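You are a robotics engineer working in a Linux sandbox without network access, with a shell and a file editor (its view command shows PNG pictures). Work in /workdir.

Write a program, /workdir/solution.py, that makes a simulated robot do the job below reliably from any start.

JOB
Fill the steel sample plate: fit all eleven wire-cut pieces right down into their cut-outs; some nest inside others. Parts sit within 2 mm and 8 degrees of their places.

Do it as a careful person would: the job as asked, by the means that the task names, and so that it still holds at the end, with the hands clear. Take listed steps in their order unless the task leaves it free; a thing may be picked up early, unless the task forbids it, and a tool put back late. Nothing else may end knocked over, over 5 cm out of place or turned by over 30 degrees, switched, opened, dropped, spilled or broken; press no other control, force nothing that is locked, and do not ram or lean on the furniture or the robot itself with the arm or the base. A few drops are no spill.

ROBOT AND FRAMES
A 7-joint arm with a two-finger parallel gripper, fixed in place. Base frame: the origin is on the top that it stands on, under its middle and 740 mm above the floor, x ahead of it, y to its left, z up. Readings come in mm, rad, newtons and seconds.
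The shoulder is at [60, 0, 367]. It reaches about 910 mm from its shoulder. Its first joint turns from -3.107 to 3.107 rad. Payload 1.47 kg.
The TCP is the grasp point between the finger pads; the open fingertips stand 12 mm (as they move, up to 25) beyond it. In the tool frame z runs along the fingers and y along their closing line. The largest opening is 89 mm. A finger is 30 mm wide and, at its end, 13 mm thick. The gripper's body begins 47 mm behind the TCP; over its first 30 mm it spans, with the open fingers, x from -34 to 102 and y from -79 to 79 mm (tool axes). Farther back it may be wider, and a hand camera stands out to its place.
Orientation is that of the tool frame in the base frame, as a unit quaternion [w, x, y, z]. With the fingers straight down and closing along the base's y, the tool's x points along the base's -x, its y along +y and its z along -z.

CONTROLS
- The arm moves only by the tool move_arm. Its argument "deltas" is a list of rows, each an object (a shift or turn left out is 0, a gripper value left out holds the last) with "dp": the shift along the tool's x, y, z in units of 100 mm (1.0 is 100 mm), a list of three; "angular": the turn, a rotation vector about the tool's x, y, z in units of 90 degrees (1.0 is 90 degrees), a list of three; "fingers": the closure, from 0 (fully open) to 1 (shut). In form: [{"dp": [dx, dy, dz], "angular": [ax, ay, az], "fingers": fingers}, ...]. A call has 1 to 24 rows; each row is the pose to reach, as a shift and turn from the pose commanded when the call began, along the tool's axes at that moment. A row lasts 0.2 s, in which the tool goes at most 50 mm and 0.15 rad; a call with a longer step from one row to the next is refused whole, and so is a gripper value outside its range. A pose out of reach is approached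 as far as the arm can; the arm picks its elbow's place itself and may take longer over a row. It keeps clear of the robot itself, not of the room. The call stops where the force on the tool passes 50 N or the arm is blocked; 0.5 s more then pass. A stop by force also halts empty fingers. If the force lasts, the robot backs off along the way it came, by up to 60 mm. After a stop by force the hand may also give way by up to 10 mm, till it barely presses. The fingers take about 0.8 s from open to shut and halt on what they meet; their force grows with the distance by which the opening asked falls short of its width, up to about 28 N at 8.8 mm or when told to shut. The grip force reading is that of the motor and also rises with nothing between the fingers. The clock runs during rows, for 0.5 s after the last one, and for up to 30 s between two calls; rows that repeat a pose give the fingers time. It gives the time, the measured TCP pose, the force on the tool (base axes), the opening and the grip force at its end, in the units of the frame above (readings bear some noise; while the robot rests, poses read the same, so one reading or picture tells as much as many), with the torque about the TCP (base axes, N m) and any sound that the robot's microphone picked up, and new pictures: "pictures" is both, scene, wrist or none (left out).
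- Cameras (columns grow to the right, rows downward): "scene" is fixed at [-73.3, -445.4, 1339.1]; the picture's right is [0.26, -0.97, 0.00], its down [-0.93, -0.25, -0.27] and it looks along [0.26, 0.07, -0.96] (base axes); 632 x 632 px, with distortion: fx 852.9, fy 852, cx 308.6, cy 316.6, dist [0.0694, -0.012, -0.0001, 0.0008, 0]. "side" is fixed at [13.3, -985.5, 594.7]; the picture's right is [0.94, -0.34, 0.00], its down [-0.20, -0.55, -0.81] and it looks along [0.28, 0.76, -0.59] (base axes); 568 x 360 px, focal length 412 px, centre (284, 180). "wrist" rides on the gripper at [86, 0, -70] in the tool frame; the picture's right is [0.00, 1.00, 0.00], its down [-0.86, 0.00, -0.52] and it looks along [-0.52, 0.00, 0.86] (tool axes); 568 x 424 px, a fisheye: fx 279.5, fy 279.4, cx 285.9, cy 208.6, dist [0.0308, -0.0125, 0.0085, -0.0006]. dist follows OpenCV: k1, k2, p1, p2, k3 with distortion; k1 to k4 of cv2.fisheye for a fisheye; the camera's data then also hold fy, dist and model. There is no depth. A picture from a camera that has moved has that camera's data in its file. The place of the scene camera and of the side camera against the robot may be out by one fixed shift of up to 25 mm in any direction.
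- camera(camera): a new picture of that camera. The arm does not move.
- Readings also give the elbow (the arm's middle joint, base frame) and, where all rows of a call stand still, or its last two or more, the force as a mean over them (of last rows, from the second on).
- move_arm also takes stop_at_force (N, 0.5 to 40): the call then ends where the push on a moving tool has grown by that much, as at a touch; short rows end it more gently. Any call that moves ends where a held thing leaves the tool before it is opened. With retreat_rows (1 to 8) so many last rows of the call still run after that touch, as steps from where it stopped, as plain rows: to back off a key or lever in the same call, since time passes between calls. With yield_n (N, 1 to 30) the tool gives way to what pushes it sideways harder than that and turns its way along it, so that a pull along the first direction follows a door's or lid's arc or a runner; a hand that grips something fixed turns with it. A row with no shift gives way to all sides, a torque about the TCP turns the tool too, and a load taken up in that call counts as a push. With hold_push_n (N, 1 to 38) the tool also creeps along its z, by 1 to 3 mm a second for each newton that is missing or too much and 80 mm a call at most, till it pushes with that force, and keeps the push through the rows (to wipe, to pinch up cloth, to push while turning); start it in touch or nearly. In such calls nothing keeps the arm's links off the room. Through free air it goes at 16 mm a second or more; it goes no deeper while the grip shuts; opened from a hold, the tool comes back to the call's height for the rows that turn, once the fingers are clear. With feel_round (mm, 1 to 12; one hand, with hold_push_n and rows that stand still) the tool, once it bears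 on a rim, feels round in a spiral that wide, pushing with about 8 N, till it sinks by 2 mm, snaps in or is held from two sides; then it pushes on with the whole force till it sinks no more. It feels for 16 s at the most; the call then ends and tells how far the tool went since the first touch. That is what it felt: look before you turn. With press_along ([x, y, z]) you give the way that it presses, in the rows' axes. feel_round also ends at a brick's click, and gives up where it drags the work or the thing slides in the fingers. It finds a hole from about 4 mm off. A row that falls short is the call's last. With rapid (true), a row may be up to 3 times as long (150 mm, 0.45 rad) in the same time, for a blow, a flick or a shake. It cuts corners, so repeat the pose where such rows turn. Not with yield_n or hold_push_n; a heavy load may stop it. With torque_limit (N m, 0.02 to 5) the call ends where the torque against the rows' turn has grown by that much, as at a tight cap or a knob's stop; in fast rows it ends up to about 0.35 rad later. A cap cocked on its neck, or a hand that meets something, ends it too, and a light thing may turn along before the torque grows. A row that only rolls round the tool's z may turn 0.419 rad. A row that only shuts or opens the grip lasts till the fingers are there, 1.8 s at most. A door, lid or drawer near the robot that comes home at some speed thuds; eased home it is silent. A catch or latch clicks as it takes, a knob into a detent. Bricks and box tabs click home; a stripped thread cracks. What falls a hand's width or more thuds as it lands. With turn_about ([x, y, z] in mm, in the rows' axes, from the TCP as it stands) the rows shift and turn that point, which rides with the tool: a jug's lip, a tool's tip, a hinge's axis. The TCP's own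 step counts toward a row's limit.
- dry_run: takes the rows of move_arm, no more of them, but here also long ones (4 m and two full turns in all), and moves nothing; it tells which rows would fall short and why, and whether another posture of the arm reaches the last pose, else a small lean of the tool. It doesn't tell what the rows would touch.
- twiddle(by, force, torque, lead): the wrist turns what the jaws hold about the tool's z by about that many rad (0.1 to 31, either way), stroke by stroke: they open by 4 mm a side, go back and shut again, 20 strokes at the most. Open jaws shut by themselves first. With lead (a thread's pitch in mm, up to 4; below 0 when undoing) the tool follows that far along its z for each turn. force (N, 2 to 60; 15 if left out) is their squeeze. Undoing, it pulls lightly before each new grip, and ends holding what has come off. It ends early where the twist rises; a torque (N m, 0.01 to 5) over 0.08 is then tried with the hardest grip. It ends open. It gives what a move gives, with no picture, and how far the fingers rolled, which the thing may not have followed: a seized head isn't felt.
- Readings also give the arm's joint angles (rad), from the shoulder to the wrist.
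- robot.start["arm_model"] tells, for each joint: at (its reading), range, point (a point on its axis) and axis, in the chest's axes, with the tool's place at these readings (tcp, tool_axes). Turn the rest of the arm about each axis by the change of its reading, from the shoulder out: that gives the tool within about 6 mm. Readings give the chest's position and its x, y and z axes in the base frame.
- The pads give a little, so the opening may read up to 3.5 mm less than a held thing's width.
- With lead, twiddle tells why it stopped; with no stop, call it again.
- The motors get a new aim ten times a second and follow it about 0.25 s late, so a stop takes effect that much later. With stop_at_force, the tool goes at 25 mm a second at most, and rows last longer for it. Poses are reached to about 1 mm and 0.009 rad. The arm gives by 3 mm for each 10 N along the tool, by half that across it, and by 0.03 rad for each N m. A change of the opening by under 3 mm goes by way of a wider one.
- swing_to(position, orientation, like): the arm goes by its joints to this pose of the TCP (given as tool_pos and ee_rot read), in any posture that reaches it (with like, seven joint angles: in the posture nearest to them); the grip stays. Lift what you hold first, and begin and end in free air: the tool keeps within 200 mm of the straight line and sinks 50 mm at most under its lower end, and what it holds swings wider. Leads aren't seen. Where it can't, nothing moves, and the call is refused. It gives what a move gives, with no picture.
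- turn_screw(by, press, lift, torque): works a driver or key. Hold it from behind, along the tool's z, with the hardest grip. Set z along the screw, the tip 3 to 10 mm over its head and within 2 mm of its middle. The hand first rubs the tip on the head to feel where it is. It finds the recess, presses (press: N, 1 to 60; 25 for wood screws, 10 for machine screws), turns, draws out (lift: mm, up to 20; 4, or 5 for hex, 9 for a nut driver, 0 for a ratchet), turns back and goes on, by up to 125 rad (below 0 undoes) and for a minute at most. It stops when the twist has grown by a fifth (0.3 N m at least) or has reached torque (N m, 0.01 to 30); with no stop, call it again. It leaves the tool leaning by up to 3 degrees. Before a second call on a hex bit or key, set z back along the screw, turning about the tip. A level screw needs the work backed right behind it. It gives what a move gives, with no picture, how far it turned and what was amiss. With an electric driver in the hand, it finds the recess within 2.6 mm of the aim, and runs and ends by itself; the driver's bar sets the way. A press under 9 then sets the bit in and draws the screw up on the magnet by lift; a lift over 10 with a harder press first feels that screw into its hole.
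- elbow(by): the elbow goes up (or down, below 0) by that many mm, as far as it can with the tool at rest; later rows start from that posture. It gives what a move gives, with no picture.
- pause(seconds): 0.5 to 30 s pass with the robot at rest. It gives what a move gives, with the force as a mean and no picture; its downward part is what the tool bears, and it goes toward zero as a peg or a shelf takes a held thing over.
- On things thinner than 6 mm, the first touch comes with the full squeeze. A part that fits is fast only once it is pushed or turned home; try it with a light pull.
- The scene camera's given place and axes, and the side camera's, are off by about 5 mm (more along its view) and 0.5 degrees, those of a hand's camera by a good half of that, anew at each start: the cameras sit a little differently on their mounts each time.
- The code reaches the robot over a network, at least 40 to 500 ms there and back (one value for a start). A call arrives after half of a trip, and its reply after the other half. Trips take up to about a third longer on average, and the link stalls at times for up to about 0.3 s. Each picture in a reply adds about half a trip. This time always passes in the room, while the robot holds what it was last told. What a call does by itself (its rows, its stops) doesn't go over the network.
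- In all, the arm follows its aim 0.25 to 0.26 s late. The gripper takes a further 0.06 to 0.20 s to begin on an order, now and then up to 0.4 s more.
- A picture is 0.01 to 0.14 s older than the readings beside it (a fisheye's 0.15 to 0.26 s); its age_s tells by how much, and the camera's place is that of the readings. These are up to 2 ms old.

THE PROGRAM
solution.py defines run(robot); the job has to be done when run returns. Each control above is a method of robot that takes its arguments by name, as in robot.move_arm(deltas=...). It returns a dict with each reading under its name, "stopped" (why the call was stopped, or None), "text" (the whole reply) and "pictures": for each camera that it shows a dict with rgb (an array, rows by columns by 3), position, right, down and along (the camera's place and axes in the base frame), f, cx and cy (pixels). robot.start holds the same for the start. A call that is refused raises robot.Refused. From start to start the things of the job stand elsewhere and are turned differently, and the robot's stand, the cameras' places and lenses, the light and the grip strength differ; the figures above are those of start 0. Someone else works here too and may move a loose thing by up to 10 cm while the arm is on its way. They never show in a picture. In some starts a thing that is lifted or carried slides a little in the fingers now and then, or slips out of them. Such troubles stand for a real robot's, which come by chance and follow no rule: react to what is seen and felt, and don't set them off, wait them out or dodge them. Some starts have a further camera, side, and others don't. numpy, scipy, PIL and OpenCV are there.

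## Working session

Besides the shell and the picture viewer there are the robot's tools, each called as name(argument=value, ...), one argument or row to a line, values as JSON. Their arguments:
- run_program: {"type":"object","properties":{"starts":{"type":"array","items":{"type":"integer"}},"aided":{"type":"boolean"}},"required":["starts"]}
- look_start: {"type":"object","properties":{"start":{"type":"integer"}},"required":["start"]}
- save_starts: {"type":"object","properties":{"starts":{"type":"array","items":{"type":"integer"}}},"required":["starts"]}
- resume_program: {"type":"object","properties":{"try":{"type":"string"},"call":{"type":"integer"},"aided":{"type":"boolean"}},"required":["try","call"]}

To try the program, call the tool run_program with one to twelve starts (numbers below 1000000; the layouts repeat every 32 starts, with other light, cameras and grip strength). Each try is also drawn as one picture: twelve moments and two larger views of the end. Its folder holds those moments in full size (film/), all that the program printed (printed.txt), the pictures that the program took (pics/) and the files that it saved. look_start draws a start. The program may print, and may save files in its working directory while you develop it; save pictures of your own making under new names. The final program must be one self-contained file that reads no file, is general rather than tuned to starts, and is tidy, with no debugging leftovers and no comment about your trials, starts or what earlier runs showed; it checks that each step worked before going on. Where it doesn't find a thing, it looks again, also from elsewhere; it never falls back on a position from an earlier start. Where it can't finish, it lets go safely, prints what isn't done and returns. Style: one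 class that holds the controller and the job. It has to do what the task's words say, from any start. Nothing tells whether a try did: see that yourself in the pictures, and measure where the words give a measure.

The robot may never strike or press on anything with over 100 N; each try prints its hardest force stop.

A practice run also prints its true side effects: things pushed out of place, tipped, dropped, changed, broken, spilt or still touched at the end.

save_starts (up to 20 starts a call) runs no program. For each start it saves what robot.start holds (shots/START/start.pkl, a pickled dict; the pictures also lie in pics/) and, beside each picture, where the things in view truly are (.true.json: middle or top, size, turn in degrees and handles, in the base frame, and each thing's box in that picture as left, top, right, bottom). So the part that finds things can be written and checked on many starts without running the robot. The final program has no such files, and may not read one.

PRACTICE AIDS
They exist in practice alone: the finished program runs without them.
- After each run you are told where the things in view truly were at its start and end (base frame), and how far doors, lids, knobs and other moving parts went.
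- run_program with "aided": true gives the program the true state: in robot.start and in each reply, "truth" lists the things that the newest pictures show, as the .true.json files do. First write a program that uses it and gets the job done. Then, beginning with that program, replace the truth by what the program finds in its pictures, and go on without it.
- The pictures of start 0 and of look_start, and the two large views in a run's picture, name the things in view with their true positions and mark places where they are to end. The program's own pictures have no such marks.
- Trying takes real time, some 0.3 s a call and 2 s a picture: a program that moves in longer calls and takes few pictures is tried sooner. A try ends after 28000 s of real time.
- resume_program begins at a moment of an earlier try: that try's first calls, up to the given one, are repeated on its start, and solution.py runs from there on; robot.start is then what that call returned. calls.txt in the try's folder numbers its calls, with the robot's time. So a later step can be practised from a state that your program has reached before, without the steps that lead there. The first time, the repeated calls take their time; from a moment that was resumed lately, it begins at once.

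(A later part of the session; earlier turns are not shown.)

View /workdir/runs/004_start0/film.png

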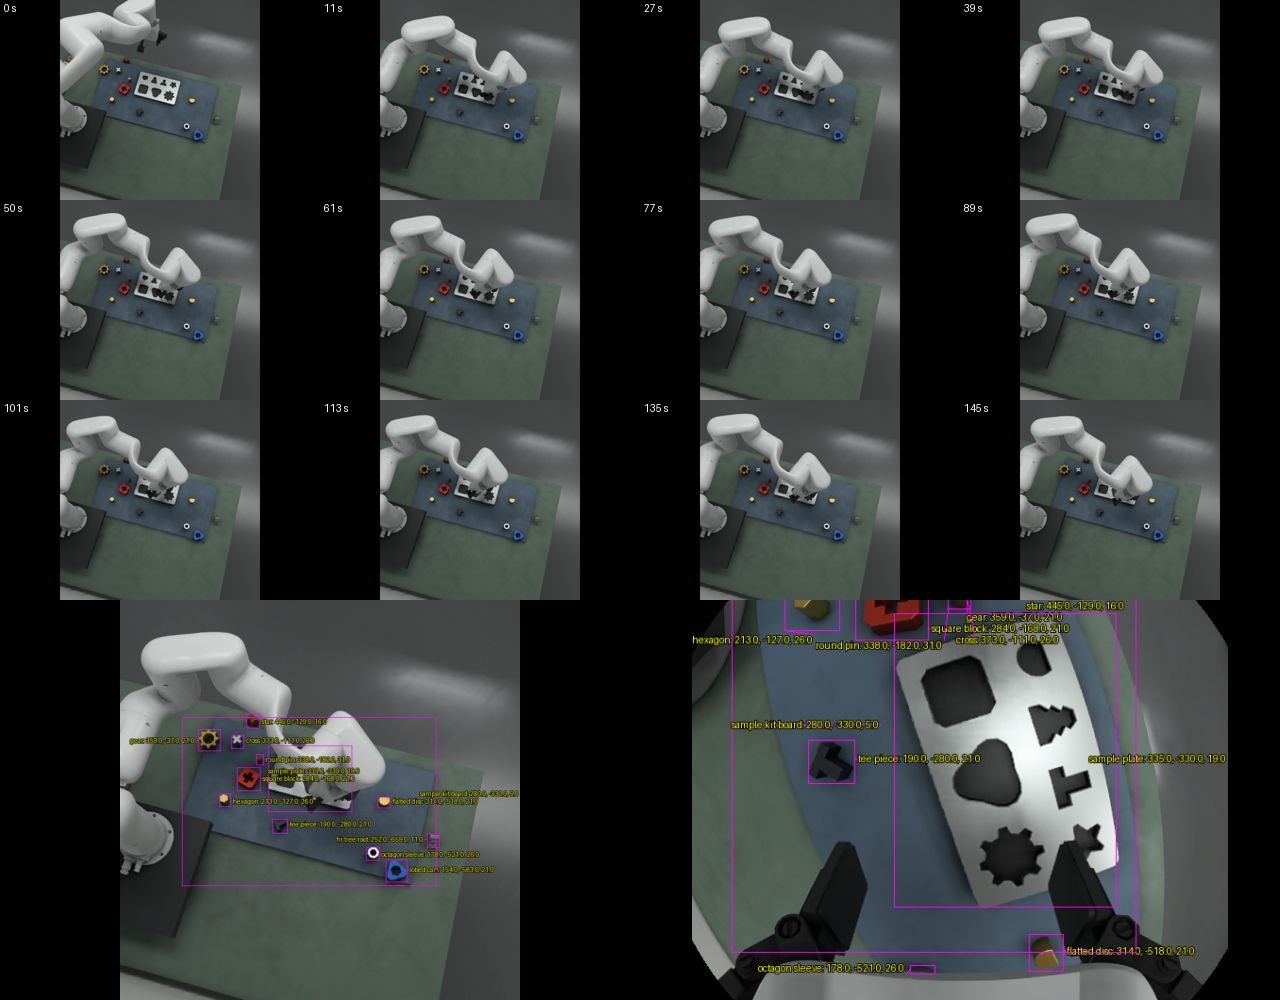

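```bash
cd /workdir; mkdir -p dev; cat > dev/xbase.py <<'E'
import numpy as np, pickle, time, os
from scipy.spatial.transform import Rotation as Rot
def pose(r):
    w,x,y,z=r['ee_rot']; return np.array(r['tool_pos'],float),Rot.from_quat([x,y,z,w]).as_matrix()
def down(yaw,tilt=0):
    c,s=np.cos(yaw),np.sin(yaw)
    return np.array([[c,s,0],[s,-c,0],[0,0,-1.]])@Rot.from_rotvec([0,tilt,0]).as_matrix()
def wrap(a): return (a+np.pi)%(2*np.pi)-np.pi
class X:
    def __init__(s,robot):
        s.robot=robot; s.r=robot.start; s.log=[]; s.t0=time.time(); s.cmd=pose(s.r)
    def split(s,p,R):
        az=np.arctan2(p[1],p[0]-60); yaw=np.arctan2(R[0,1],-R[1,1])
        return np.array([az,np.hypot(p[1],p[0]-60),p[2],wrap(az-yaw),*Rot.from_matrix(down(yaw).T@R).as_rotvec()])
    def join(s,q):
        return np.array([60+q[1]*np.cos(q[0]),q[1]*np.sin(q[0]),q[2]]),down(q[0]-q[3])@Rot.from_rotvec(q[4:]).as_matrix()
    def rows(s,poses,fingers=None,**kw):
        p0,R0=s.cmd
        rows=[{'dp':list(R0.T@(p-p0)/100),'angular':list(Rot.from_matrix(R0.T@R).as_rotvec()/(np.pi/2))} for p,R in poses]
        if fingers is not None:
            for q in rows: q['fingers']=fingers
        s.r=s.robot.move_arm(deltas=rows,**kw)
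        s.cmd=poses[-1]
        if s.r['stopped']: print('STOP',s.r['text']); s.cmd=pose(s.r)
    def go(s,p,R,fingers=None,pic=None,tag='',hold=0):
        p=np.array(p,float)
        a=s.split(*s.cmd); b=s.split(p,R); j7=s.r['joint angles'][6]; a[3]=j7+wrap(a[3]-j7)
        for n in range(1,200):
            P=[s.join(a+(b-a)*i/n) for i in range(n+1)]
            if all(np.linalg.norm(u[0]-v[0])<45 and Rot.from_matrix(u[1].T@v[1]).magnitude()<0.145 for u,v in zip(P,P[1:])): break
        P=P[1:]+[P[-1]]*hold
        for i in range(0,len(P),20): s.rows(P[i:i+20],fingers)
        p1,R1=pose(s.r)
        print(tag,'t',s.r['t'],'real %.1f'%(time.time()-s.t0),'err',np.round(p1-p,2),np.round(Rot.from_matrix(R1@R.T).as_rotvec(),4),s.r['joint angles'],'psi %.2f'%b[3],s.r['stopped'],s.r['width'],s.r['wrist_force'])
        if pic: s.shot(pic,tag)
    def shot(s,pic,tag):
        s.r=s.robot.pause(seconds=0.5)
        c=dict(s.robot.camera(camera=pic)); c['tag']=tag; c['prev']=s.r; s.log.append(c)
def truth(r):
    t=r['truth']; return {a['name']:a for a in (t['things'] if isinstance(t,dict) else t)}
E
cat dev/xbase.py > solution.py; cat >> solution.py <<'E'
def run(robot):
    x=X(robot); T=truth(robot.start)
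    def azi(c): return np.arctan2(c[1],c[0]-60)
    def view(c,psi,h,off,tag):
        R=down(azi(c)-psi); p=np.array(c,float)-R[:,0]*off; p[2]=c[2]+h-70
        x.go(p,R,pic='wrist',tag=tag)
    P=np.array([335,-330,28.])
    x.go([400,-300,200],down(np.pi))
    for psi in (2.4,1.0,-0.6,-2.2):
        view(P,psi,230,0,'plate')
        view(P,psi,140,50,'plate')
    k=0
    for dx in (-28,35):
        for dy in (-75,-25,25,75):
            for psi in ((-2.2,-0.6,1.0) if k%2==0 else (1.0,-0.6,-2.2)):
                view(P+[dx,dy,0],psi,98,60,'plate')
            k+=1
    for n in ['tee piece','hexagon','square block','round pin','cross','gear','star','flatted disc','fir tree root','octagon sleeve','lobed cam']:
        c=np.array(T[n]['centre']); c[2]=T[n]['foot_top_z'][1]
        h=max(78+70-c[2],100)
        L=[(-2.3,70),(-1.1,15),(0,70),(1.1,15),(2.3,70)]
        if k%2: L=L[::-1]
        k+=1
        for psi,off in L: view(c,psi,h,off,n)
    pickle.dump(x.log,open('log.pkl','wb'))
E
```

```text
(no output)
```

run_program(
  starts=[0],
  aided=true,
)

```text
start 0: the program ran to its end; ended at 348 s after 262 calls; force stops 0; side effects: none; picture: runs/005_start0/film.png
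truly, at the start (base frame, mm): gear middle [359.0, -37.0, 21.0], turned 16.0 degrees; lobed cam middle [154.0, -583.0, 21.0], turned -58.0 degrees; square block middle [284.0, -168.0, 21.0], turned -16.0 degrees; star middle [445.0, -129.0, 16.0], turned 26.0 degrees; tee piece middle [190.0, -280.0, 21.0], turned 40.0 degrees; fir tree root middle [252.0, -659.0, 11.0], turned 9.0 degrees; flatted disc middle [314.0, -518.0, 21.0], turned 99.0 degrees; octagon sleeve middle [178.0, -521.0, 26.0], turned -85.0 degrees; hexagon middle [213.0, -127.0, 26.0], turned 112.0 degrees; cross middle [373.0, -111.0, 26.0], turned 157.0 degrees; round pin middle [338.0, -182.0, 31.0], turned -50.0 degrees; sample plate middle [335.0, -330.0, 19.0], turned 90.0 degrees; sample kit board middle [280.0, -330.0, 5.0], turned 90.0 degrees
truly, at the end (base frame, mm): gear middle [359.0, -37.0, 21.0], turned 16.0 degrees; lobed cam middle [154.0, -583.0, 21.0], turned -58.0 degrees; square block middle [283.0, -168.0, 21.0], turned -16.0 degrees; star middle [445.0, -129.0, 16.0], turned 26.0 degrees; tee piece middle [210.0, -354.0, 21.0], turned 58.0 degrees; fir tree root middle [252.0, -659.0, 11.0], turned 9.0 degrees; flatted disc middle [314.0, -518.0, 21.0], turned 99.0 degrees; octagon sleeve middle [178.0, -521.0, 26.0], turned -85.0 degrees; hexagon middle [213.0, -127.0, 26.0], turned 112.0 degrees; cross middle [373.0, -111.0, 26.0], turned 157.0 degrees; round pin middle [248.0, -187.0, 29.0], turned -97.0 degrees; sample kit board middle [280.0, -330.0, 5.0], turned 90.0 degrees; sample plate middle [335.0, -330.0, 19.0], turned 90.0 degrees
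truly, parts that move: brown mailer left inner wall turns from 90 (shut) to 0 (open) degrees: 0 at the start, 0 to 0 on the way, 0 at the end; brown mailer left wall top turns from 90 (shut) to 0 (open) degrees: 0 at the start, 0 to 0 on the way, 0 at the end; brown mailer left front ear turns from 90 (shut) to 0 (open) degrees: -0 at the start, -0 to -0 on the way, -0 at the end
.     0.0201] [1.644, -1.545, -2.178, 0.379, -0.988, 1.382, -2.217] psi -2.37 None 88.7 [0.2, 0.2, -0.2]
fir tree root t 295.3 real 260.7 err [ 7.14 18.41  0.3 ] [-0.004   0.0004  0.017 ] [1.309, -1.255, -2.197, 1.211, -1.011, 1.143, -0.677] psi -1.12 None 88.7 [-0.4, 0.2, -0.2]
fir tree root t 299.2 real 263.9 err [ 4.38 17.39  0.2 ] [-0.0056 -0.0008  0.0203] [1.215, -1.031, -2.304, 1.599, -0.913, 0.939, 0.508] psi 0.00 None 88.7 [-0.2, -0.5, -0.2]
fir tree root t 303.3 real 267.3 err [ 6.77 18.53  0.9 ] [-0.0019 -0.0007  0.0171] [1.468, -1.133, -2.459, 1.229, -0.733, 1.021, 1.466] psi 1.12 None 88.7 [0.2, 0.0, -0.8]
fir tree root t 307.7 real 270.7 err [ 7.84 19.18 -0.1 ] [-0.0024 -0.0015  0.0183] [1.782, -1.382, -2.616, 0.613, -0.548, 1.225, 2.519] psi 2.37 None 88.7 [-0.2, 0.2, 0.4]
octagon sleeve t 311.1 real 274.0 err [ 6.09 17.66 -0.7 ] [0.001  0.0039 0.0175] [1.408, -0.806, -2.588, 1.782, -0.609, 0.73, 2.78] psi 2.39 None 88.7 [-0.5, 0.4, -0.3]
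octagon sleeve t 315.2 real 277.5 err [ 5.67 16.81  0.4 ] [-0.0056 -0.002   0.0196] [1.075, -0.78, -2.358, 2.009, -0.857, 0.712, 1.691] psi 1.13 None 88.7 [-0.1, -0.3, 0.6]
octagon sleeve t 319.1 real 280.7 err [ 3.46 16.53  0.6 ] [-0.0028 -0.0003  0.0211] [0.806, -0.756, -2.182, 2.236, -1.044, 0.705, 0.712] psi 0.00 None 88.7 [0.0, -0.3, 0.3]
octagon sleeve t 323.1 real 283.8 err [ 5.04 15.62  0.3 ] [ 0.002  -0.0002  0.0237] [0.829, -0.993, -2.1, 1.97, -1.131, 0.927, -0.428] psi -1.13 None 88.7 [0.4, 0.4, 0.0]
octagon sleeve t 327.2 real 287.1 err [ 6.21 15.82  0.5 ] [ 0.0001 -0.0045  0.0156] [0.836, -1.178, -2.025, 1.726, -1.204, 1.089, -1.73] psi -2.39 None 88.7 [0.6, 0.5, -0.8]
lobed cam t 330.1 real 290.4 err [ 5.81 14.65 -1.3 ] [-0.0009  0.0018  0.0177] [0.946, -1.26, -2.058, 1.438, -1.168, 1.159, -1.829] psi -2.38 None 88.7 [0.1, 0.5, 0.7]
lobed cam t 334.3 real 293.7 err [ 4.88 15.91 -0.7 ] [-0.0026 -0.0036  0.0178] [0.902, -1.075, -2.143, 1.738, -1.084, 0.986, -0.506] psi -1.12 None 88.7 [-0.4, 0.5, -0.4]
lobed cam t 338.3 real 297.1 err [ 5.44 15.69  0.2 ] [-0.0059  0.0024  0.0171] [0.869, -0.857, -2.227, 2.021, -1.004, 0.794, 0.653] psi 0.00 None 88.7 [0.7, 0.0, -0.3]
lobed cam t 342.4 real 300.4 err [ 6.39 16.15 -0.2 ] [ 0.005  -0.0026  0.0122] [1.136, -0.89, -2.414, 1.759, -0.787, 0.813, 1.609] psi 1.12 None 88.7 [0.3, -0.3, 0.5]
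lobed cam t 346.5 real 303.8 err [ 6.64 16.74  0.2 ] [-0.0036 -0.0052  0.0182] [1.438, -0.939, -2.637, 1.501, -0.546, 0.841, 2.688] psi 2.38 None 88.7 [-0.3, 0.2, 1.0]
```

```bash
cd /workdir; cut -c1-200 runs/005_start0/printed.txt | head -48
```

```text
 t 1.3 real 0.7 err [ 0.4 -0.8  0.4] [-0.    -0.002  0.   ] [-0.918, 0.138, 0.195, 2.274, -0.038, 0.733, 2.445] psi 2.42 None 88.7 [-0.5, 0.5, -0.3]
plate t 2.4 real 1.3 err [-0.1  2.1 -0.6] [-0.0001 -0.002  -0.0016] [-0.984, 0.089, 0.11, 2.382, -0.016, 0.67, 2.416] psi 2.40 None 88.7 [-0.4, -0.2, -0.7]
plate t 5.3 real 4.4 err [ 0.85 -0.1  -0.9 ] [-0.0017  0.0041  0.0004] [-0.935, 0.422, 0.126, 2.246, -0.117, 0.48, 2.56] psi 2.47 None 88.7 [0.2, -0.8, 0.0]
plate t 9.8 real 8.1 err [-1.5  0.2 -1. ] [ 0.0008 -0.0044  0.0043] [-1.203, 0.096, 0.321, 2.382, -0.044, 0.668, 1.023] psi 1.00 None 88.7 [0.0, 0.4, 0.3]
plate t 12.7 real 11.4 err [-0.63  0.11 -0.6 ] [ 0.0012 -0.0016 -0.0001] [-1.126, 0.295, 0.319, 2.484, -0.239, 0.389, 1.278] psi 1.10 None 88.7 [-0.5, 0.3, -0.7]
plate t 17.4 real 15.4 err [-0.1  1.1 -0.5] [ 0.0014 -0.0042  0.0013] [-1.501, 0.11, 0.625, 2.381, -0.098, 0.672, -0.529] psi -0.60 None 88.7 [-0.4, -0.5, 0.5]
plate t 20.4 real 18.9 err [-1.59 -0.73 -1.7 ] [ 0.0014 -0.0042 -0.0029] [-1.466, 0.283, 0.457, 2.534, -0.332, 0.372, -0.435] psi -0.67 None 88.7 [-0.4, 0.5, -0.5]
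plate t 25.2 real 22.5 err [ 0.4 -0.1  0.1] [ 0.0012 -0.0016  0.0043] [-1.81, 0.157, 0.932, 2.37, -0.197, 0.686, -2.059] psi -2.20 None 88.7 [0.6, -0.8, -0.4]
plate t 28.2 real 25.9 err [0.52 3.08 0.2 ] [ 0.0028 -0.0003  0.0031] [-1.656, 0.511, 0.661, 2.253, -0.599, 0.557, -1.861] psi -2.29 None 88.7 [0.3, 0.4, -0.1]
plate t 31.2 real 28.9 err [0.73 0.2  0.3 ] [ 0.0028 -0.0006  0.0025] [-1.637, 0.714, 0.508, 2.019, -0.628, 0.569, -1.868] psi -2.29 None 88.7 [1.0, 0.1, 0.1]
plate t 35.9 real 32.7 err [ 0.01  0.66 -0.3 ] [ 0.0035 -0.0028 -0.0018] [-1.344, 0.466, 0.199, 2.384, -0.281, 0.311, -0.473] psi -0.68 None 88.7 [0.3, 1.0, -0.9]
plate t 40.6 real 36.6 err [ 0.78 -0.07 -0.5 ] [ 0.0028 -0.0006 -0.0012] [-0.792, 0.494, -0.098, 2.316, 0.147, 0.34, 1.007] psi 1.11 None 88.7 [0.5, -0.4, -0.4]
plate t 43.4 real 39.4 err [ 1.87 -0.15  0.3 ] [ 0.0011 -0.0017  0.0007] [-0.728, 0.415, -0.086, 2.468, 0.143, 0.262, 1.021] psi 1.13 None 88.7 [0.1, 0.0, 0.6]
plate t 48.1 real 43.3 err [0.69 0.4  0.4 ] [-0.002   0.0004  0.005 ] [-1.314, 0.391, 0.204, 2.529, -0.342, 0.241, -0.435] psi -0.69 None 88.7 [0.7, 0.2, 0.3]
plate t 52.9 real 47.6 err [0.05 0.19 0.2 ] [-0.0023  0.0033 -0.0001] [-1.637, 0.63, 0.524, 2.185, -0.684, 0.49, -1.817] psi -2.30 None 88.7 [0.3, 0.4, -0.1]
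plate t 55.7 real 50.6 err [-0.12  0.37 -0.4 ] [-0.0056  0.0007 -0.0001] [-1.613, 0.553, 0.525, 2.332, -0.73, 0.412, -1.78] psi -2.31 None 88.7 [0.1, 0.5, 0.5]
plate t 60.4 real 54.5 err [-1.01  0.84  0.9 ] [ 0.0014 -0.0042 -0.007 ] [-1.264, 0.319, 0.194, 2.672, -0.354, 0.166, -0.433] psi -0.70 None 88.7 [-0.1, 0.0, 0.2]
plate t 65.1 real 58.4 err [-0.83  0.63  0.5 ] [ 0.0023 -0.0032  0.0011] [-0.668, 0.342, -0.059, 2.615, 0.126, 0.187, 1.04] psi 1.14 None 88.7 [-0.9, 0.6, 0.9]
plate t 67.8 real 61.3 err [-1.41  0.89 -0.2 ] [ 0.0025 -0.0031 -0.002 ] [-0.583, 0.283, -0.038, 2.742, 0.119, 0.119, 1.066] psi 1.16 None 88.7 [0.1, 0.0, 0.1]
plate t 72.6 real 66.1 err [-0.01  0.6   0.4 ] [0.0046 0.0056 0.005 ] [-1.223, 0.267, 0.197, 2.779, -0.469, 0.119, -0.368] psi -0.71 None 88.7 [-0.3, -0.9, -0.8]
plate t 77.3 real 69.8 err [ 0.98  0.01 -0.6 ] [ 0.0026 -0.0031  0.0008] [-1.597, 0.496, 0.553, 2.452, -0.782, 0.358, -1.749] psi -2.32 None 88.7 [-0.1, -0.1, -0.2]
plate t 80.5 real 72.7 err [ 0.16  0.32 -0.7 ] [ 0.0056 -0.0008 -0.0011] [-1.504, 0.805, 0.524, 1.864, -0.634, 0.651, -1.874] psi -2.29 None 88.7 [0.0, 0.4, 0.7]
plate t 85.2 real 76.5 err [0.   1.27 0.3 ] [ 0.0013 -0.0043  0.    ] [-1.262, 0.536, 0.237, 2.253, -0.318, 0.38, -0.443] psi -0.67 None 88.7 [0.5, 0.2, -0.4]
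plate t 89.9 real 80.5 err [0.51 0.07 0.1 ] [ 0.0021  0.0039 -0.0015] [-0.73, 0.56, -0.073, 2.18, 0.093, 0.408, 1.044] psi 1.11 None 88.7 [-0.3, -0.3, 0.5]
plate t 92.6 real 83.2 err [0.29 0.27 0.8 ] [ 0.      0.     -0.0016] [-0.667, 0.48, -0.061, 2.334, 0.086, 0.33, 1.052] psi 1.11 None 88.7 [-0.7, -0.4, 0.0]
plate t 97.4 real 87.2 err [0.59 0.28 0.2 ] [-0.0005 -0.004  -0.0017] [-1.229, 0.466, 0.244, 2.391, -0.356, 0.312, -0.414] psi -0.68 None 88.7 [-0.2, 0.7, -0.2]
plate t 102.2 real 91.0 err [0.01 1.2  0.1 ] [ 0.0044  0.0009 -0.0001] [-1.517, 0.726, 0.559, 2.028, -0.689, 0.585, -1.824] psi -2.30 None 88.7 [-0.2, -0.9, -0.5]
plate t 104.9 real 93.8 err [-1.85  2.54  0.5 ] [ 0.0002  0.0028 -0.0005] [-1.497, 0.646, 0.569, 2.18, -0.728, 0.511, -1.787] psi -2.30 None 88.7 [-0.1, 0.7, 0.1]
plate t 109.7 real 97.6 err [-0.74  0.12  0.2 ] [ 0.0016 -0.0042  0.001 ] [-1.203, 0.403, 0.262, 2.52, -0.403, 0.25, -0.393] psi -0.69 None 88.7 [0.0, -0.1, 0.6]
plate t 114.4 real 101.6 err [ 1.    0.37 -0.3 ] [-0.0016 -0.0013  0.0011] [-0.628, 0.419, -0.017, 2.463, 0.024, 0.258, 1.108] psi 1.12 None 88.7 [-0.6, 1.1, 0.0]
plate t 117.1 real 104.4 err [ 1.06  0.71 -1.3 ] [-0.0015 -0.0013 -0.0028] [-0.543, 0.363, -0.005, 2.581, 0.007, 0.195, 1.138] psi 1.14 None 88.7 [-0.4, -0.4, 0.0]
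plate t 122.0 real 108.1 err [ 0.97  1.11 -0.2 ] [ 0.0038 -0.0042  0.0003] [-1.124, 0.347, 0.25, 2.63, -0.435, 0.19, -0.37] psi -0.70 None 88.7 [0.0, -0.5, 0.2]
plate t 126.8 real 111.8 err [-0.05 -0.3  -0.1 ] [0.     0.     0.0011] [-1.468, 0.595, 0.59, 2.288, -0.777, 0.461, -1.754] psi -2.31 None 88.7 [1.3, 0.0, 0.0]
tee piece t 130.2 real 115.0 err [0.5  0.28 1.4 ] [-0.0017 -0.0011 -0.0017] [-1.965, 0.311, 0.576, 2.615, -0.578, 0.307, -2.019] psi -2.45 None 88.7 [-0.1, 1.3, 0.9]
tee piece t 134.3 real 119.1 err [-0.21  0.76  0.3 ] [ 0.      0.002  -0.0019] [-1.688, 0.157, 0.415, 2.826, -0.363, 0.183, -0.881] psi -1.14 None 88.7 [0.2, -0.4, -0.4]
tee piece t 138.6 real 122.4 err [-0.12  0.71 -0.3 ] [-0.0011 -0.0017  0.0001] [-1.496, 0.012, 0.346, 3.047, -0.035, 0.08, 0.023] psi 0.00 None 88.7 [-0.7, 0.4, -0.1]
tee piece t 142.6 real 126.0 err [ 0.84  0.2  -0.4 ] [ 0.0045 -0.     -0.005 ] [-1.288, 0.147, 0.164, 2.829, -0.129, 0.173, 1.241] psi 1.14 None 88.7 [-0.2, 0.3, 1.1]
tee piece t 147.1 real 129.6 err [-0.79  0.02  0.6 ] [-0.0023 -0.0017 -0.0006] [-0.953, 0.248, -0.033, 2.644, 0.033, 0.248, 2.421] psi 2.45 None 88.7 [0.5, -0.2, -0.3]
hexagon t 150.7 real 133.1 err [-2.53  1.52  1.1 ] [-0.0041  0.0017  0.0034] [-0.6, 0.026, 0.101, 3.012, -0.066, 0.103, 2.555] psi 2.51 None 88.7 [-0.1, 1.7, -0.2]
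hexagon t 156.0 real 137.0 err [-0.    0.37  0.6 ] [-0.0031 -0.0025 -0.0006] [0.154, -0.105, -1.145, 3.122, -1.021, 0.112, 1.82] psi 1.17 None 88.7 [0.2, -0.3, 0.6]
hexagon t 159.8 real 140.8 err [ 40.16 -20.51  -0.2 ] [ 0.0012 -0.0026 -0.7817] [0.337, -0.525, -1.593, 3.115, -1.55, 0.522, 1.759] psi 0.00 None 88.7 [0.1, -0.2, -0.1]
hexagon t 164.2 real 144.4 err [ -5.73 -33.46   0.6 ] [-0.004  -0.0008 -0.7753] [0.276, -0.892, -1.716, 2.985, -1.593, 0.88, 0.445] psi -1.17 None 88.7 [0.7, 0.2, -0.6]
STOP t: 167.8
tool_pos: [192.6, -171.6, 79.4]
ee_rot: [0.001, 0.992, -0.125, 0.0]
wrist_force: [-0.2, 0.3, 0.5]
wrist_torque: [0.01, -0.01, -0.04]
width: 88.7
```

View /workdir/runs/005_start0/film.png

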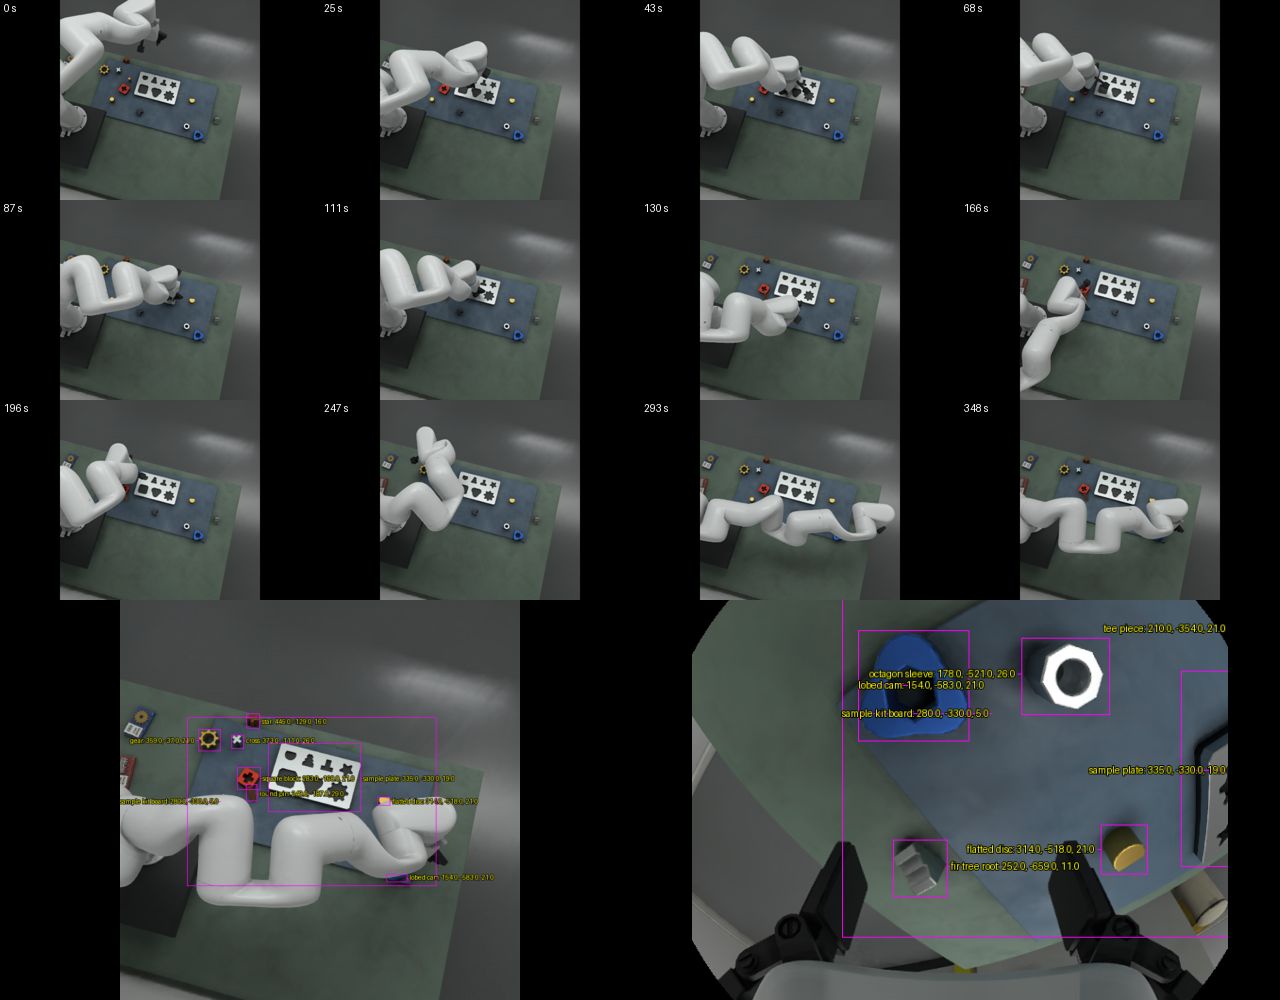

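```bash
cd /workdir; cut -c1-300 runs/005_start0/printed.txt | sed -n 48,75p; cat > dev/mont.py <<'E'
import pickle,sys,numpy as np
from PIL import Image,ImageDraw
def mont(ims,cols,path,labels=None):
    h=max(i.shape[0] for i in ims); w=max(i.shape[1] for i in ims); rows=-(-len(ims)//cols)
    M=Image.new('RGB',(w*cols,h*rows)); d=ImageDraw.Draw(M)
    for k,i in enumerate(ims):
        M.paste(Image.fromarray(i),(k%cols*w,k//cols*h))
        if labels: d.text((k%cols*w+2,k//cols*h+2),str(labels[k]),fill=(255,255,0))
    M.save(path)
E
python3 - <<'E'
import pickle,sys
sys.path.insert(0,'dev')
from mont import *
L=pickle.load(open('runs/005_start0/log.pkl','rb'))
print(len(L))
idx=[0,1,5,8,9,13,20,26,31]
mont([L[i]['pictures']['wrist']['rgb'] for i in idx],3,'pics/a.png',idx)
last=None
for i,c in enumerate(L):
    T={t['name']:t for t in (c['truth']['things'] if isinstance(c['truth'],dict) else c['truth'])}
    print(i,c['tag'],[(n,T[n]['centre'],T[n]['tilt']) for n in ('tee piece','round pin') if n in T]) if 28<i<62 else 0
E
```

```text
width: 88.7
grasp_force: 0.0
joint angles: [0.284, -0.82, -1.712, 2.974, -1.557, 0.812, 0.309]
elbow: [-135.0, -111.3, 563.3]
joints allow a turn about the tool's z of: [3.316, -3.316]
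the forearm leant on something, up to 51 N
chest position: [-0.1, -0.0, 366.9]
chest axes: [[1.0, 0.0, 0.0], [0.0, 1.0, 0.0], [0.0, 0.0, 1.0]]
hardest press of base, trunk or arm so far: 48 N
stops so far: 1
stopped in row 3: the arm was blocked; the commanded pose is now the measured one
hexagon t 167.8 real 147.9 err [-22.95  25.35   1.4 ] [-1.6000e-03 -1.7000e-03 -1.8579e+00] [0.284, -0.82, -1.712, 2.974, -1.557, 0.812, 0.309] psi -2.51 stopped in row 3: the arm was blocked; the commanded pose is now the measured one 88.7 [-0.2, 0.3, 0.5]
square block t 173.0 real 151.7 err [ 0.01  0.14 -0.5 ] [ 0.0041  0.0044 -0.0022] [0.812, -0.998, -1.831, 2.601, -1.452, 0.96, -1.497] psi -2.46 None 88.7 [0.5, -1.3, 0.0]
square block t 177.2 real 155.0 err [ 0.16  0.41 -0.5 ] [ 0.0019  0.0005 -0.0005] [0.747, -0.899, -1.791, 2.789, -1.497, 0.874, -0.166] psi -1.15 None 88.7 [0.3, -0.5, -0.4]
square block t 181.2 real 158.3 err [-1.2  0.1 -0.3] [ 0.      0.     -0.0038] [0.522, -0.817, -1.716, 2.997, -1.58, 0.806, 0.969] psi 0.00 None 88.7 [-0.3, -1.0, 0.4]
square block t 185.3 real 161.6 err [0.92 0.32 0.1 ] [ 0.0031  0.0026 -0.0043] [0.859, -0.859, -1.796, 2.787, -1.475, 0.836, 2.129] psi 1.15 None 88.7 [-0.2, 0.1, 0.9]
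square block t 189.5 real 165.4 err [1.07 0.12 0.5 ] [-0.0004  0.004  -0.0017] [1.67, -0.337, -2.32, 2.677, -0.827, 0.337, 3.065] psi 2.46 None 88.7 [0.3, -0.7, 0.7]
round pin t 192.3 real 168.4 err [ 1.19 -1.23  0.6 ] [ 0.0017  0.0022 -0.0033] [1.805, -0.435, -2.361, 2.503, -0.775, 0.438, 3.004] psi 2.44 None 88.7 [-0.3, -0.2, 0.5]
round pin t 196.4 real 171.7 err [-0.73 -0.31  0.4 ] [0.     0.     0.0013] [1.386, -0.408, -2.122, 2.681, -0.991, 0.415, 1.852] psi 1.14 None 88.7 [0.2, -0.2, 0.5]
round pin t 200.3 real 175.4 err [ 0.17  0.06 -1.1 ] [ 0.0019 -0.0006 -0.0025] [0.981, -0.407, -1.871, 2.859, -1.208, 0.415, 0.845] psi 0.00 None 88.7 [0.6, 0.2, -0.1]
round pin t 204.2 real 178.9 err [-0.39 -0.44 -0.3 ] [ 0.0044 -0.0009  0.0036] [1.075, -0.688, -1.92, 2.641, -1.269, 0.672, -0.264] psi -1.14 None 88.7 [-0.7, -0.7, -0.7]
round pin t 208.5 real 182.4 err [-0.03 -0.68 -0.6 ] [ 0.0043 -0.0011 -0.0023] [1.086, -0.894, -1.923, 2.442, -1.302, 0.857, -1.559] psi -2.44 None 88.7 [0.1, -0.1, 0.8]
cross t 211.6 real 186.2 err [-1.21 -0.41  1.4 ] [ 0.0011  0.0017 -0.0014] [1.311, -0.93, -1.913, 2.442, -1.335, 0.888, -1.545] psi -2.44 None 88.7 [-0.8, -0.8, -0.1]
cross t 215.7 real 189.7 err [-0.82  0.33  0.  ] [-0.0026  0.0011 -0.0012] [1.302, -0.752, -1.909, 2.635, -1.335, 0.726, -0.216] psi -1.14 None 88.7 [0.1, 0.1, -1.2]
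cross t 219.7 real 193.4 err [-0.03  0.    0.5 ] [-0.0016  0.0023 -0.005 ] [1.18, -0.527, -1.85, 2.841, -1.323, 0.525, 0.922] psi 0.00 None 88.7 [0.1, -0.5, 0.7]
cross t 223.6 real 197.4 err [-0.56  0.23  0.2 ] [ 0.0028  0.0002 -0.0012] [1.532, -0.525, -2.047, 2.656, -1.145, 0.511, 1.958] psi 1.14 None 88.7 [-0.6, -0.4, 0.5]
cross t 227.7 real 200.7 err [-0.8  -0.11 -0.3 ] [-0.0029  0.0034 -0.0036] [1.997, -0.476, -2.327, 2.498, -0.871, 0.456, 3.074] psi 2.44 None 88.7 [0.9, 0.5, 0.0]
gear t 230.7 real 203.6 err [ 0.2  -0.38 -0.5 ] [-0.0007  0.0019 -0.0054] [2.213, -0.389, -2.339, 2.606, -0.838, 0.379, 3.065] psi 2.45 None 88.7 [0.1, 0.4, -0.5]
87
29 plate [('tee piece', [190.0, -280.0, 21.0], 0), ('round pin', [248.0, -187.0, 29.0], 135)]
30 plate [('tee piece', [190.0, -280.0, 21.0], 0), ('round pin', [248.0, -187.0, 29.0], 135)]
31 plate [('tee piece', [190.0, -280.0, 21.0], 0), ('round pin', [248.0, -187.0, 29.0], 135)]
32 tee piece [('tee piece', [190.0, -280.0, 21.0], 0), ('round pin', [248.0, -187.0, 29.0], 135)]
33 tee piece [('tee piece', [210.0, -354.0, 21.0], 0), ('round pin', [248.0, -187.0, 29.0], 134)]
34 tee piece [('tee piece', [210.0, -354.0, 21.0], 0), ('round pin', [248.0, -187.0, 29.0], 134)]
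35 tee piece [('tee piece', [210.0, -354.0, 21.0], 0), ('round pin', [248.0, -187.0, 29.0], 134)]
36 tee piece [('tee piece', [210.0, -354.0, 21.0], 0), ('round pin', [248.0, -187.0, 29.0], 134)]
37 hexagon [('tee piece', [210.0, -354.0, 21.0], 0), ('round pin', [248.0, -187.0, 29.0], 134)]
38 hexagon [('tee piece', [210.0, -354.0, 21.0], 0), ('round pin', [248.0, -187.0, 29.0], 134)]
39 hexagon [('tee piece', [210.0, -354.0, 21.0], 0), ('round pin', [248.0, -187.0, 29.0], 134)]
40 hexagon [('tee piece', [210.0, -354.0, 21.0], 0), ('round pin', [248.0, -187.0, 29.0], 134)]
41 hexagon [('tee piece', [210.0, -354.0, 21.0], 0), ('round pin', [248.0, -187.0, 29.0], 134)]
42 square block [('tee piece', [210.0, -354.0, 21.0], 0), ('round pin', [248.0, -187.0, 29.0], 134)]
43 square block [('tee piece', [210.0, -354.0, 21.0], 0), ('round pin', [248.0, -187.0, 29.0], 134)]
44 square block [('tee piece', [210.0, -354.0, 21.0], 0), ('round pin', [248.0, -187.0, 29.0], 134)]
45 square block [('tee piece', [210.0, -354.0, 21.0], 0), ('round pin', [248.0, -187.0, 29.0], 134)]
46 square block [('tee piece', [210.0, -354.0, 21.0], 0), ('round pin', [248.0, -187.0, 29.0], 134)]
47 round pin [('tee piece', [210.0, -354.0, 21.0], 0), ('round pin', [248.0, -187.0, 29.0], 134)]
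48 round pin [('tee piece', [210.0, -354.0, 21.0], 0), ('round pin', [248.0, -187.0, 29.0], 134)]
49 round pin [('tee piece', [210.0, -354.0, 21.0], 0), ('round pin', [248.0, -187.0, 29.0], 134)]
50 round pin [('tee piece', [210.0, -354.0, 21.0], 0), ('round pin', [248.0, -187.0, 29.0], 134)]
51 round pin [('tee piece', [210.0, -354.0, 21.0], 0), ('round pin', [248.0, -187.0, 29.0], 134)]
52 cross [('tee piece', [210.0, -354.0, 21.0], 0), ('round pin', [248.0, -187.0, 29.0], 134)]
53 cross [('tee piece', [210.0, -354.0, 21.0], 0), ('round pin', [248.0, -187.0, 29.0], 134)]
54 cross [('tee piece', [210.0, -354.0, 21.0], 0), ('round pin', [248.0, -187.0, 29.0], 134)]
55 cross [('tee piece', [210.0, -354.0, 21.0], 0), ('round pin', [248.0, -187.0, 29.0], 134)]
56 cross [('tee piece', [210.0, -354.0, 21.0], 0), ('round pin', [248.0, -187.0, 29.0], 134)]
57 gear [('tee piece', [210.0, -354.0, 21.0], 0), ('round pin', [248.0, -187.0, 29.0], 134)]
58 gear [('tee piece', [210.0, -354.0, 21.0], 0), ('round pin', [248.0, -187.0, 29.0], 134)]
59 gear [('tee piece', [210.0, -354.0, 21.0], 0), ('round pin', [248.0, -187.0, 29.0], 134)]
60 gear [('tee piece', [210.0, -354.0, 21.0], 0), ('round pin', [248.0, -187.0, 29.0], 134)]
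61 gear [('tee piece', [210.0, -354.0, 21.0], 0), ('round pin', [248.0, -187.0, 29.0], 134)]
```

View /workdir/pics/a.png

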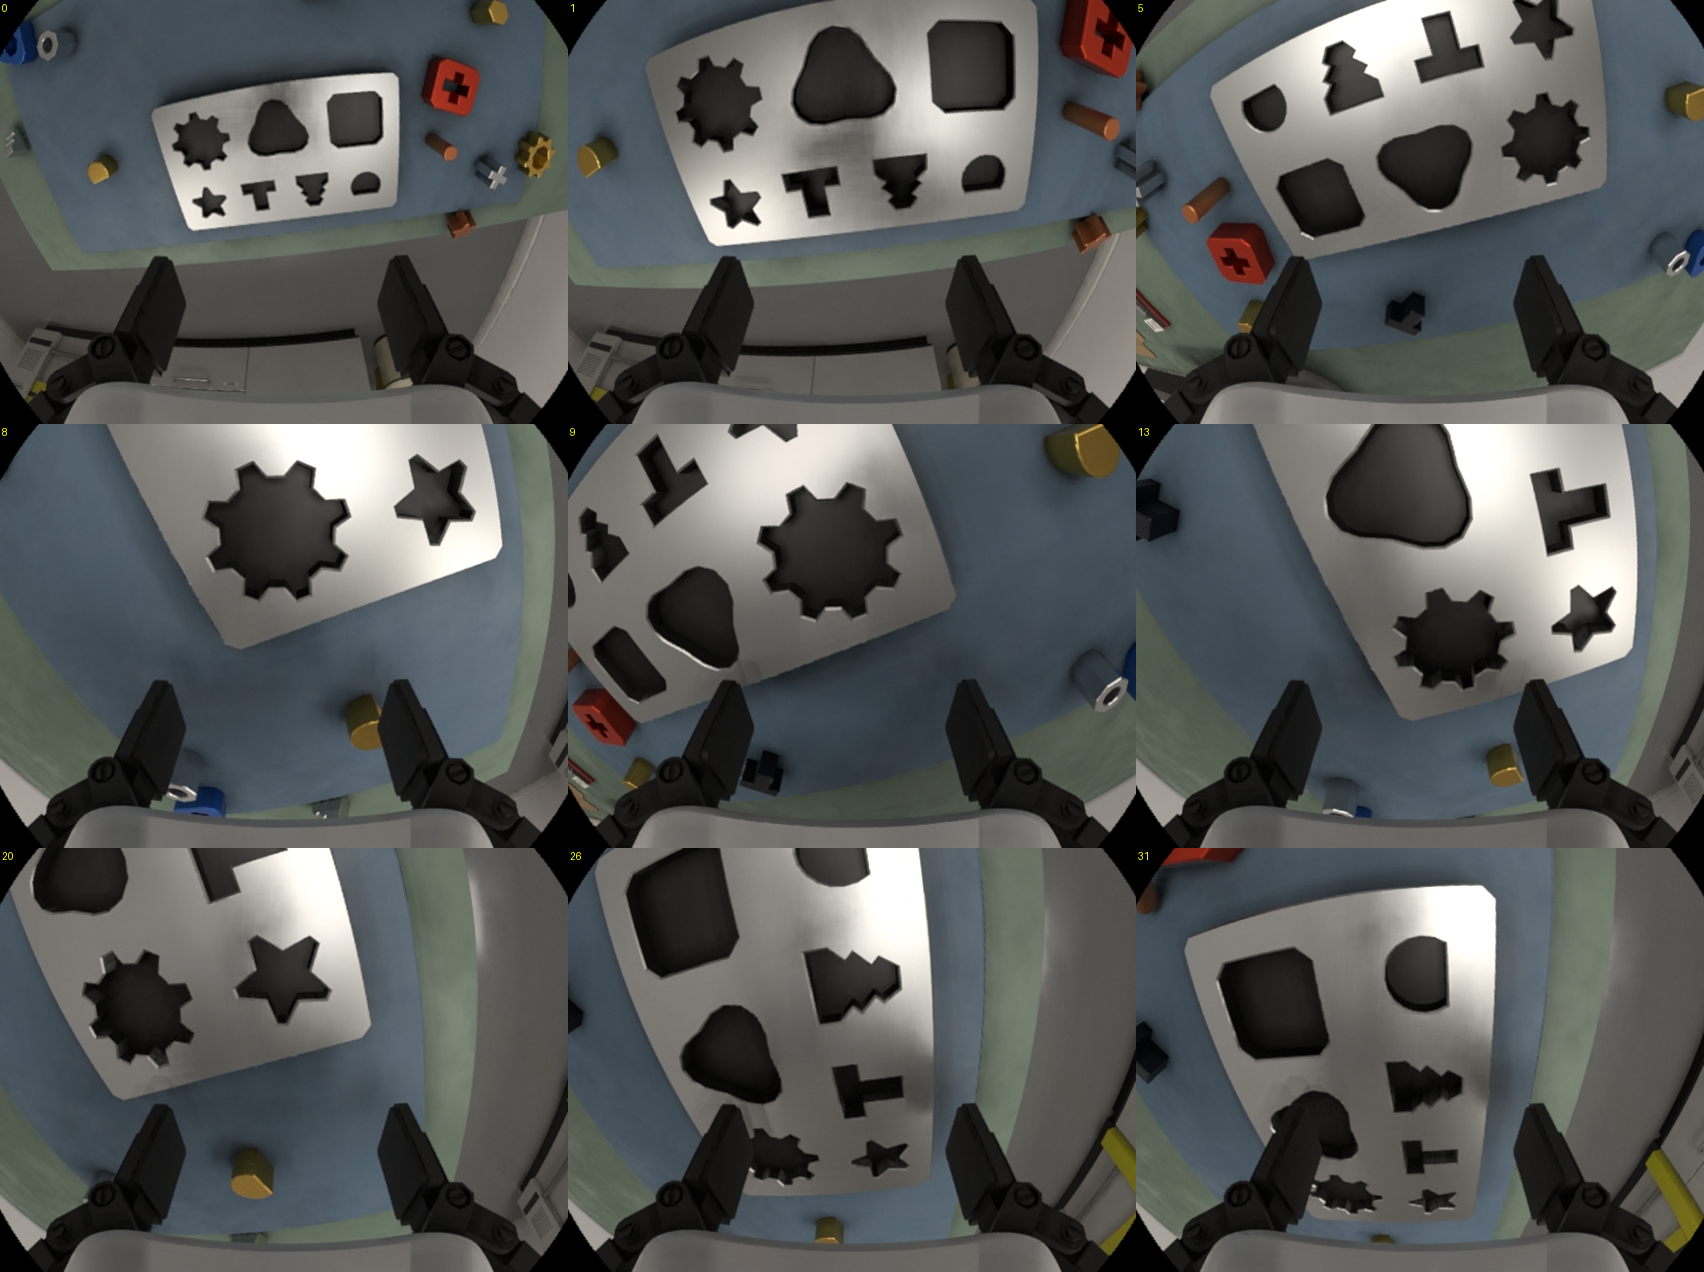

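```bash
cd /workdir; cat > dev/cam.py <<'E'
import numpy as np, cv2
def proj(c,P):
    R=np.array([c['right'],c['down'],c['along']]); q=(np.asarray(P,float)-c['position'])@R.T
    r=np.hypot(q[...,0],q[...,1]); th=np.arctan2(r,q[...,2]); k=c['dist']; t2=th*th
    d=th*(1+t2*(k[0]+t2*(k[1]+t2*(k[2]+t2*k[3]))))/np.maximum(r,1e-9)
    return np.stack([c['cx']+c['f']*d*q[...,0],c['cy']+c['fy']*d*q[...,1]],-1)
def things(c):
    return {t['name']:t for t in (c['truth']['things'] if isinstance(c['truth'],dict) else c['truth'])}
E
python3 - <<'E'
import pickle,sys,cv2
sys.path.insert(0,'dev')
from mont import *
from cam import *
L=pickle.load(open('runs/005_start0/log.pkl','rb'))
ims=[];lab=[]
for i,c in enumerate(L):
    if i<32: continue
    T=things(c)
    if c['tag'] not in T or c['tag']=='round pin': continue
    w=c['pictures']['wrist']; u=proj(w,T[c['tag']]['centre']); s=130 if c['tag'] in('gear','lobed cam','square block') else 100
    ims.append(cv2.resize(cv2.getRectSubPix(w['rgb'],(s,s),tuple(u)),(390,390),interpolation=cv2.INTER_CUBIC)); lab.append(f"{i} {c['tag']}")
mont(ims[:25],5,'pics/a.png',lab[:25]); mont(ims[25:],5,'pics/b.png',lab[25:])
E
```

```text
(no output)
```

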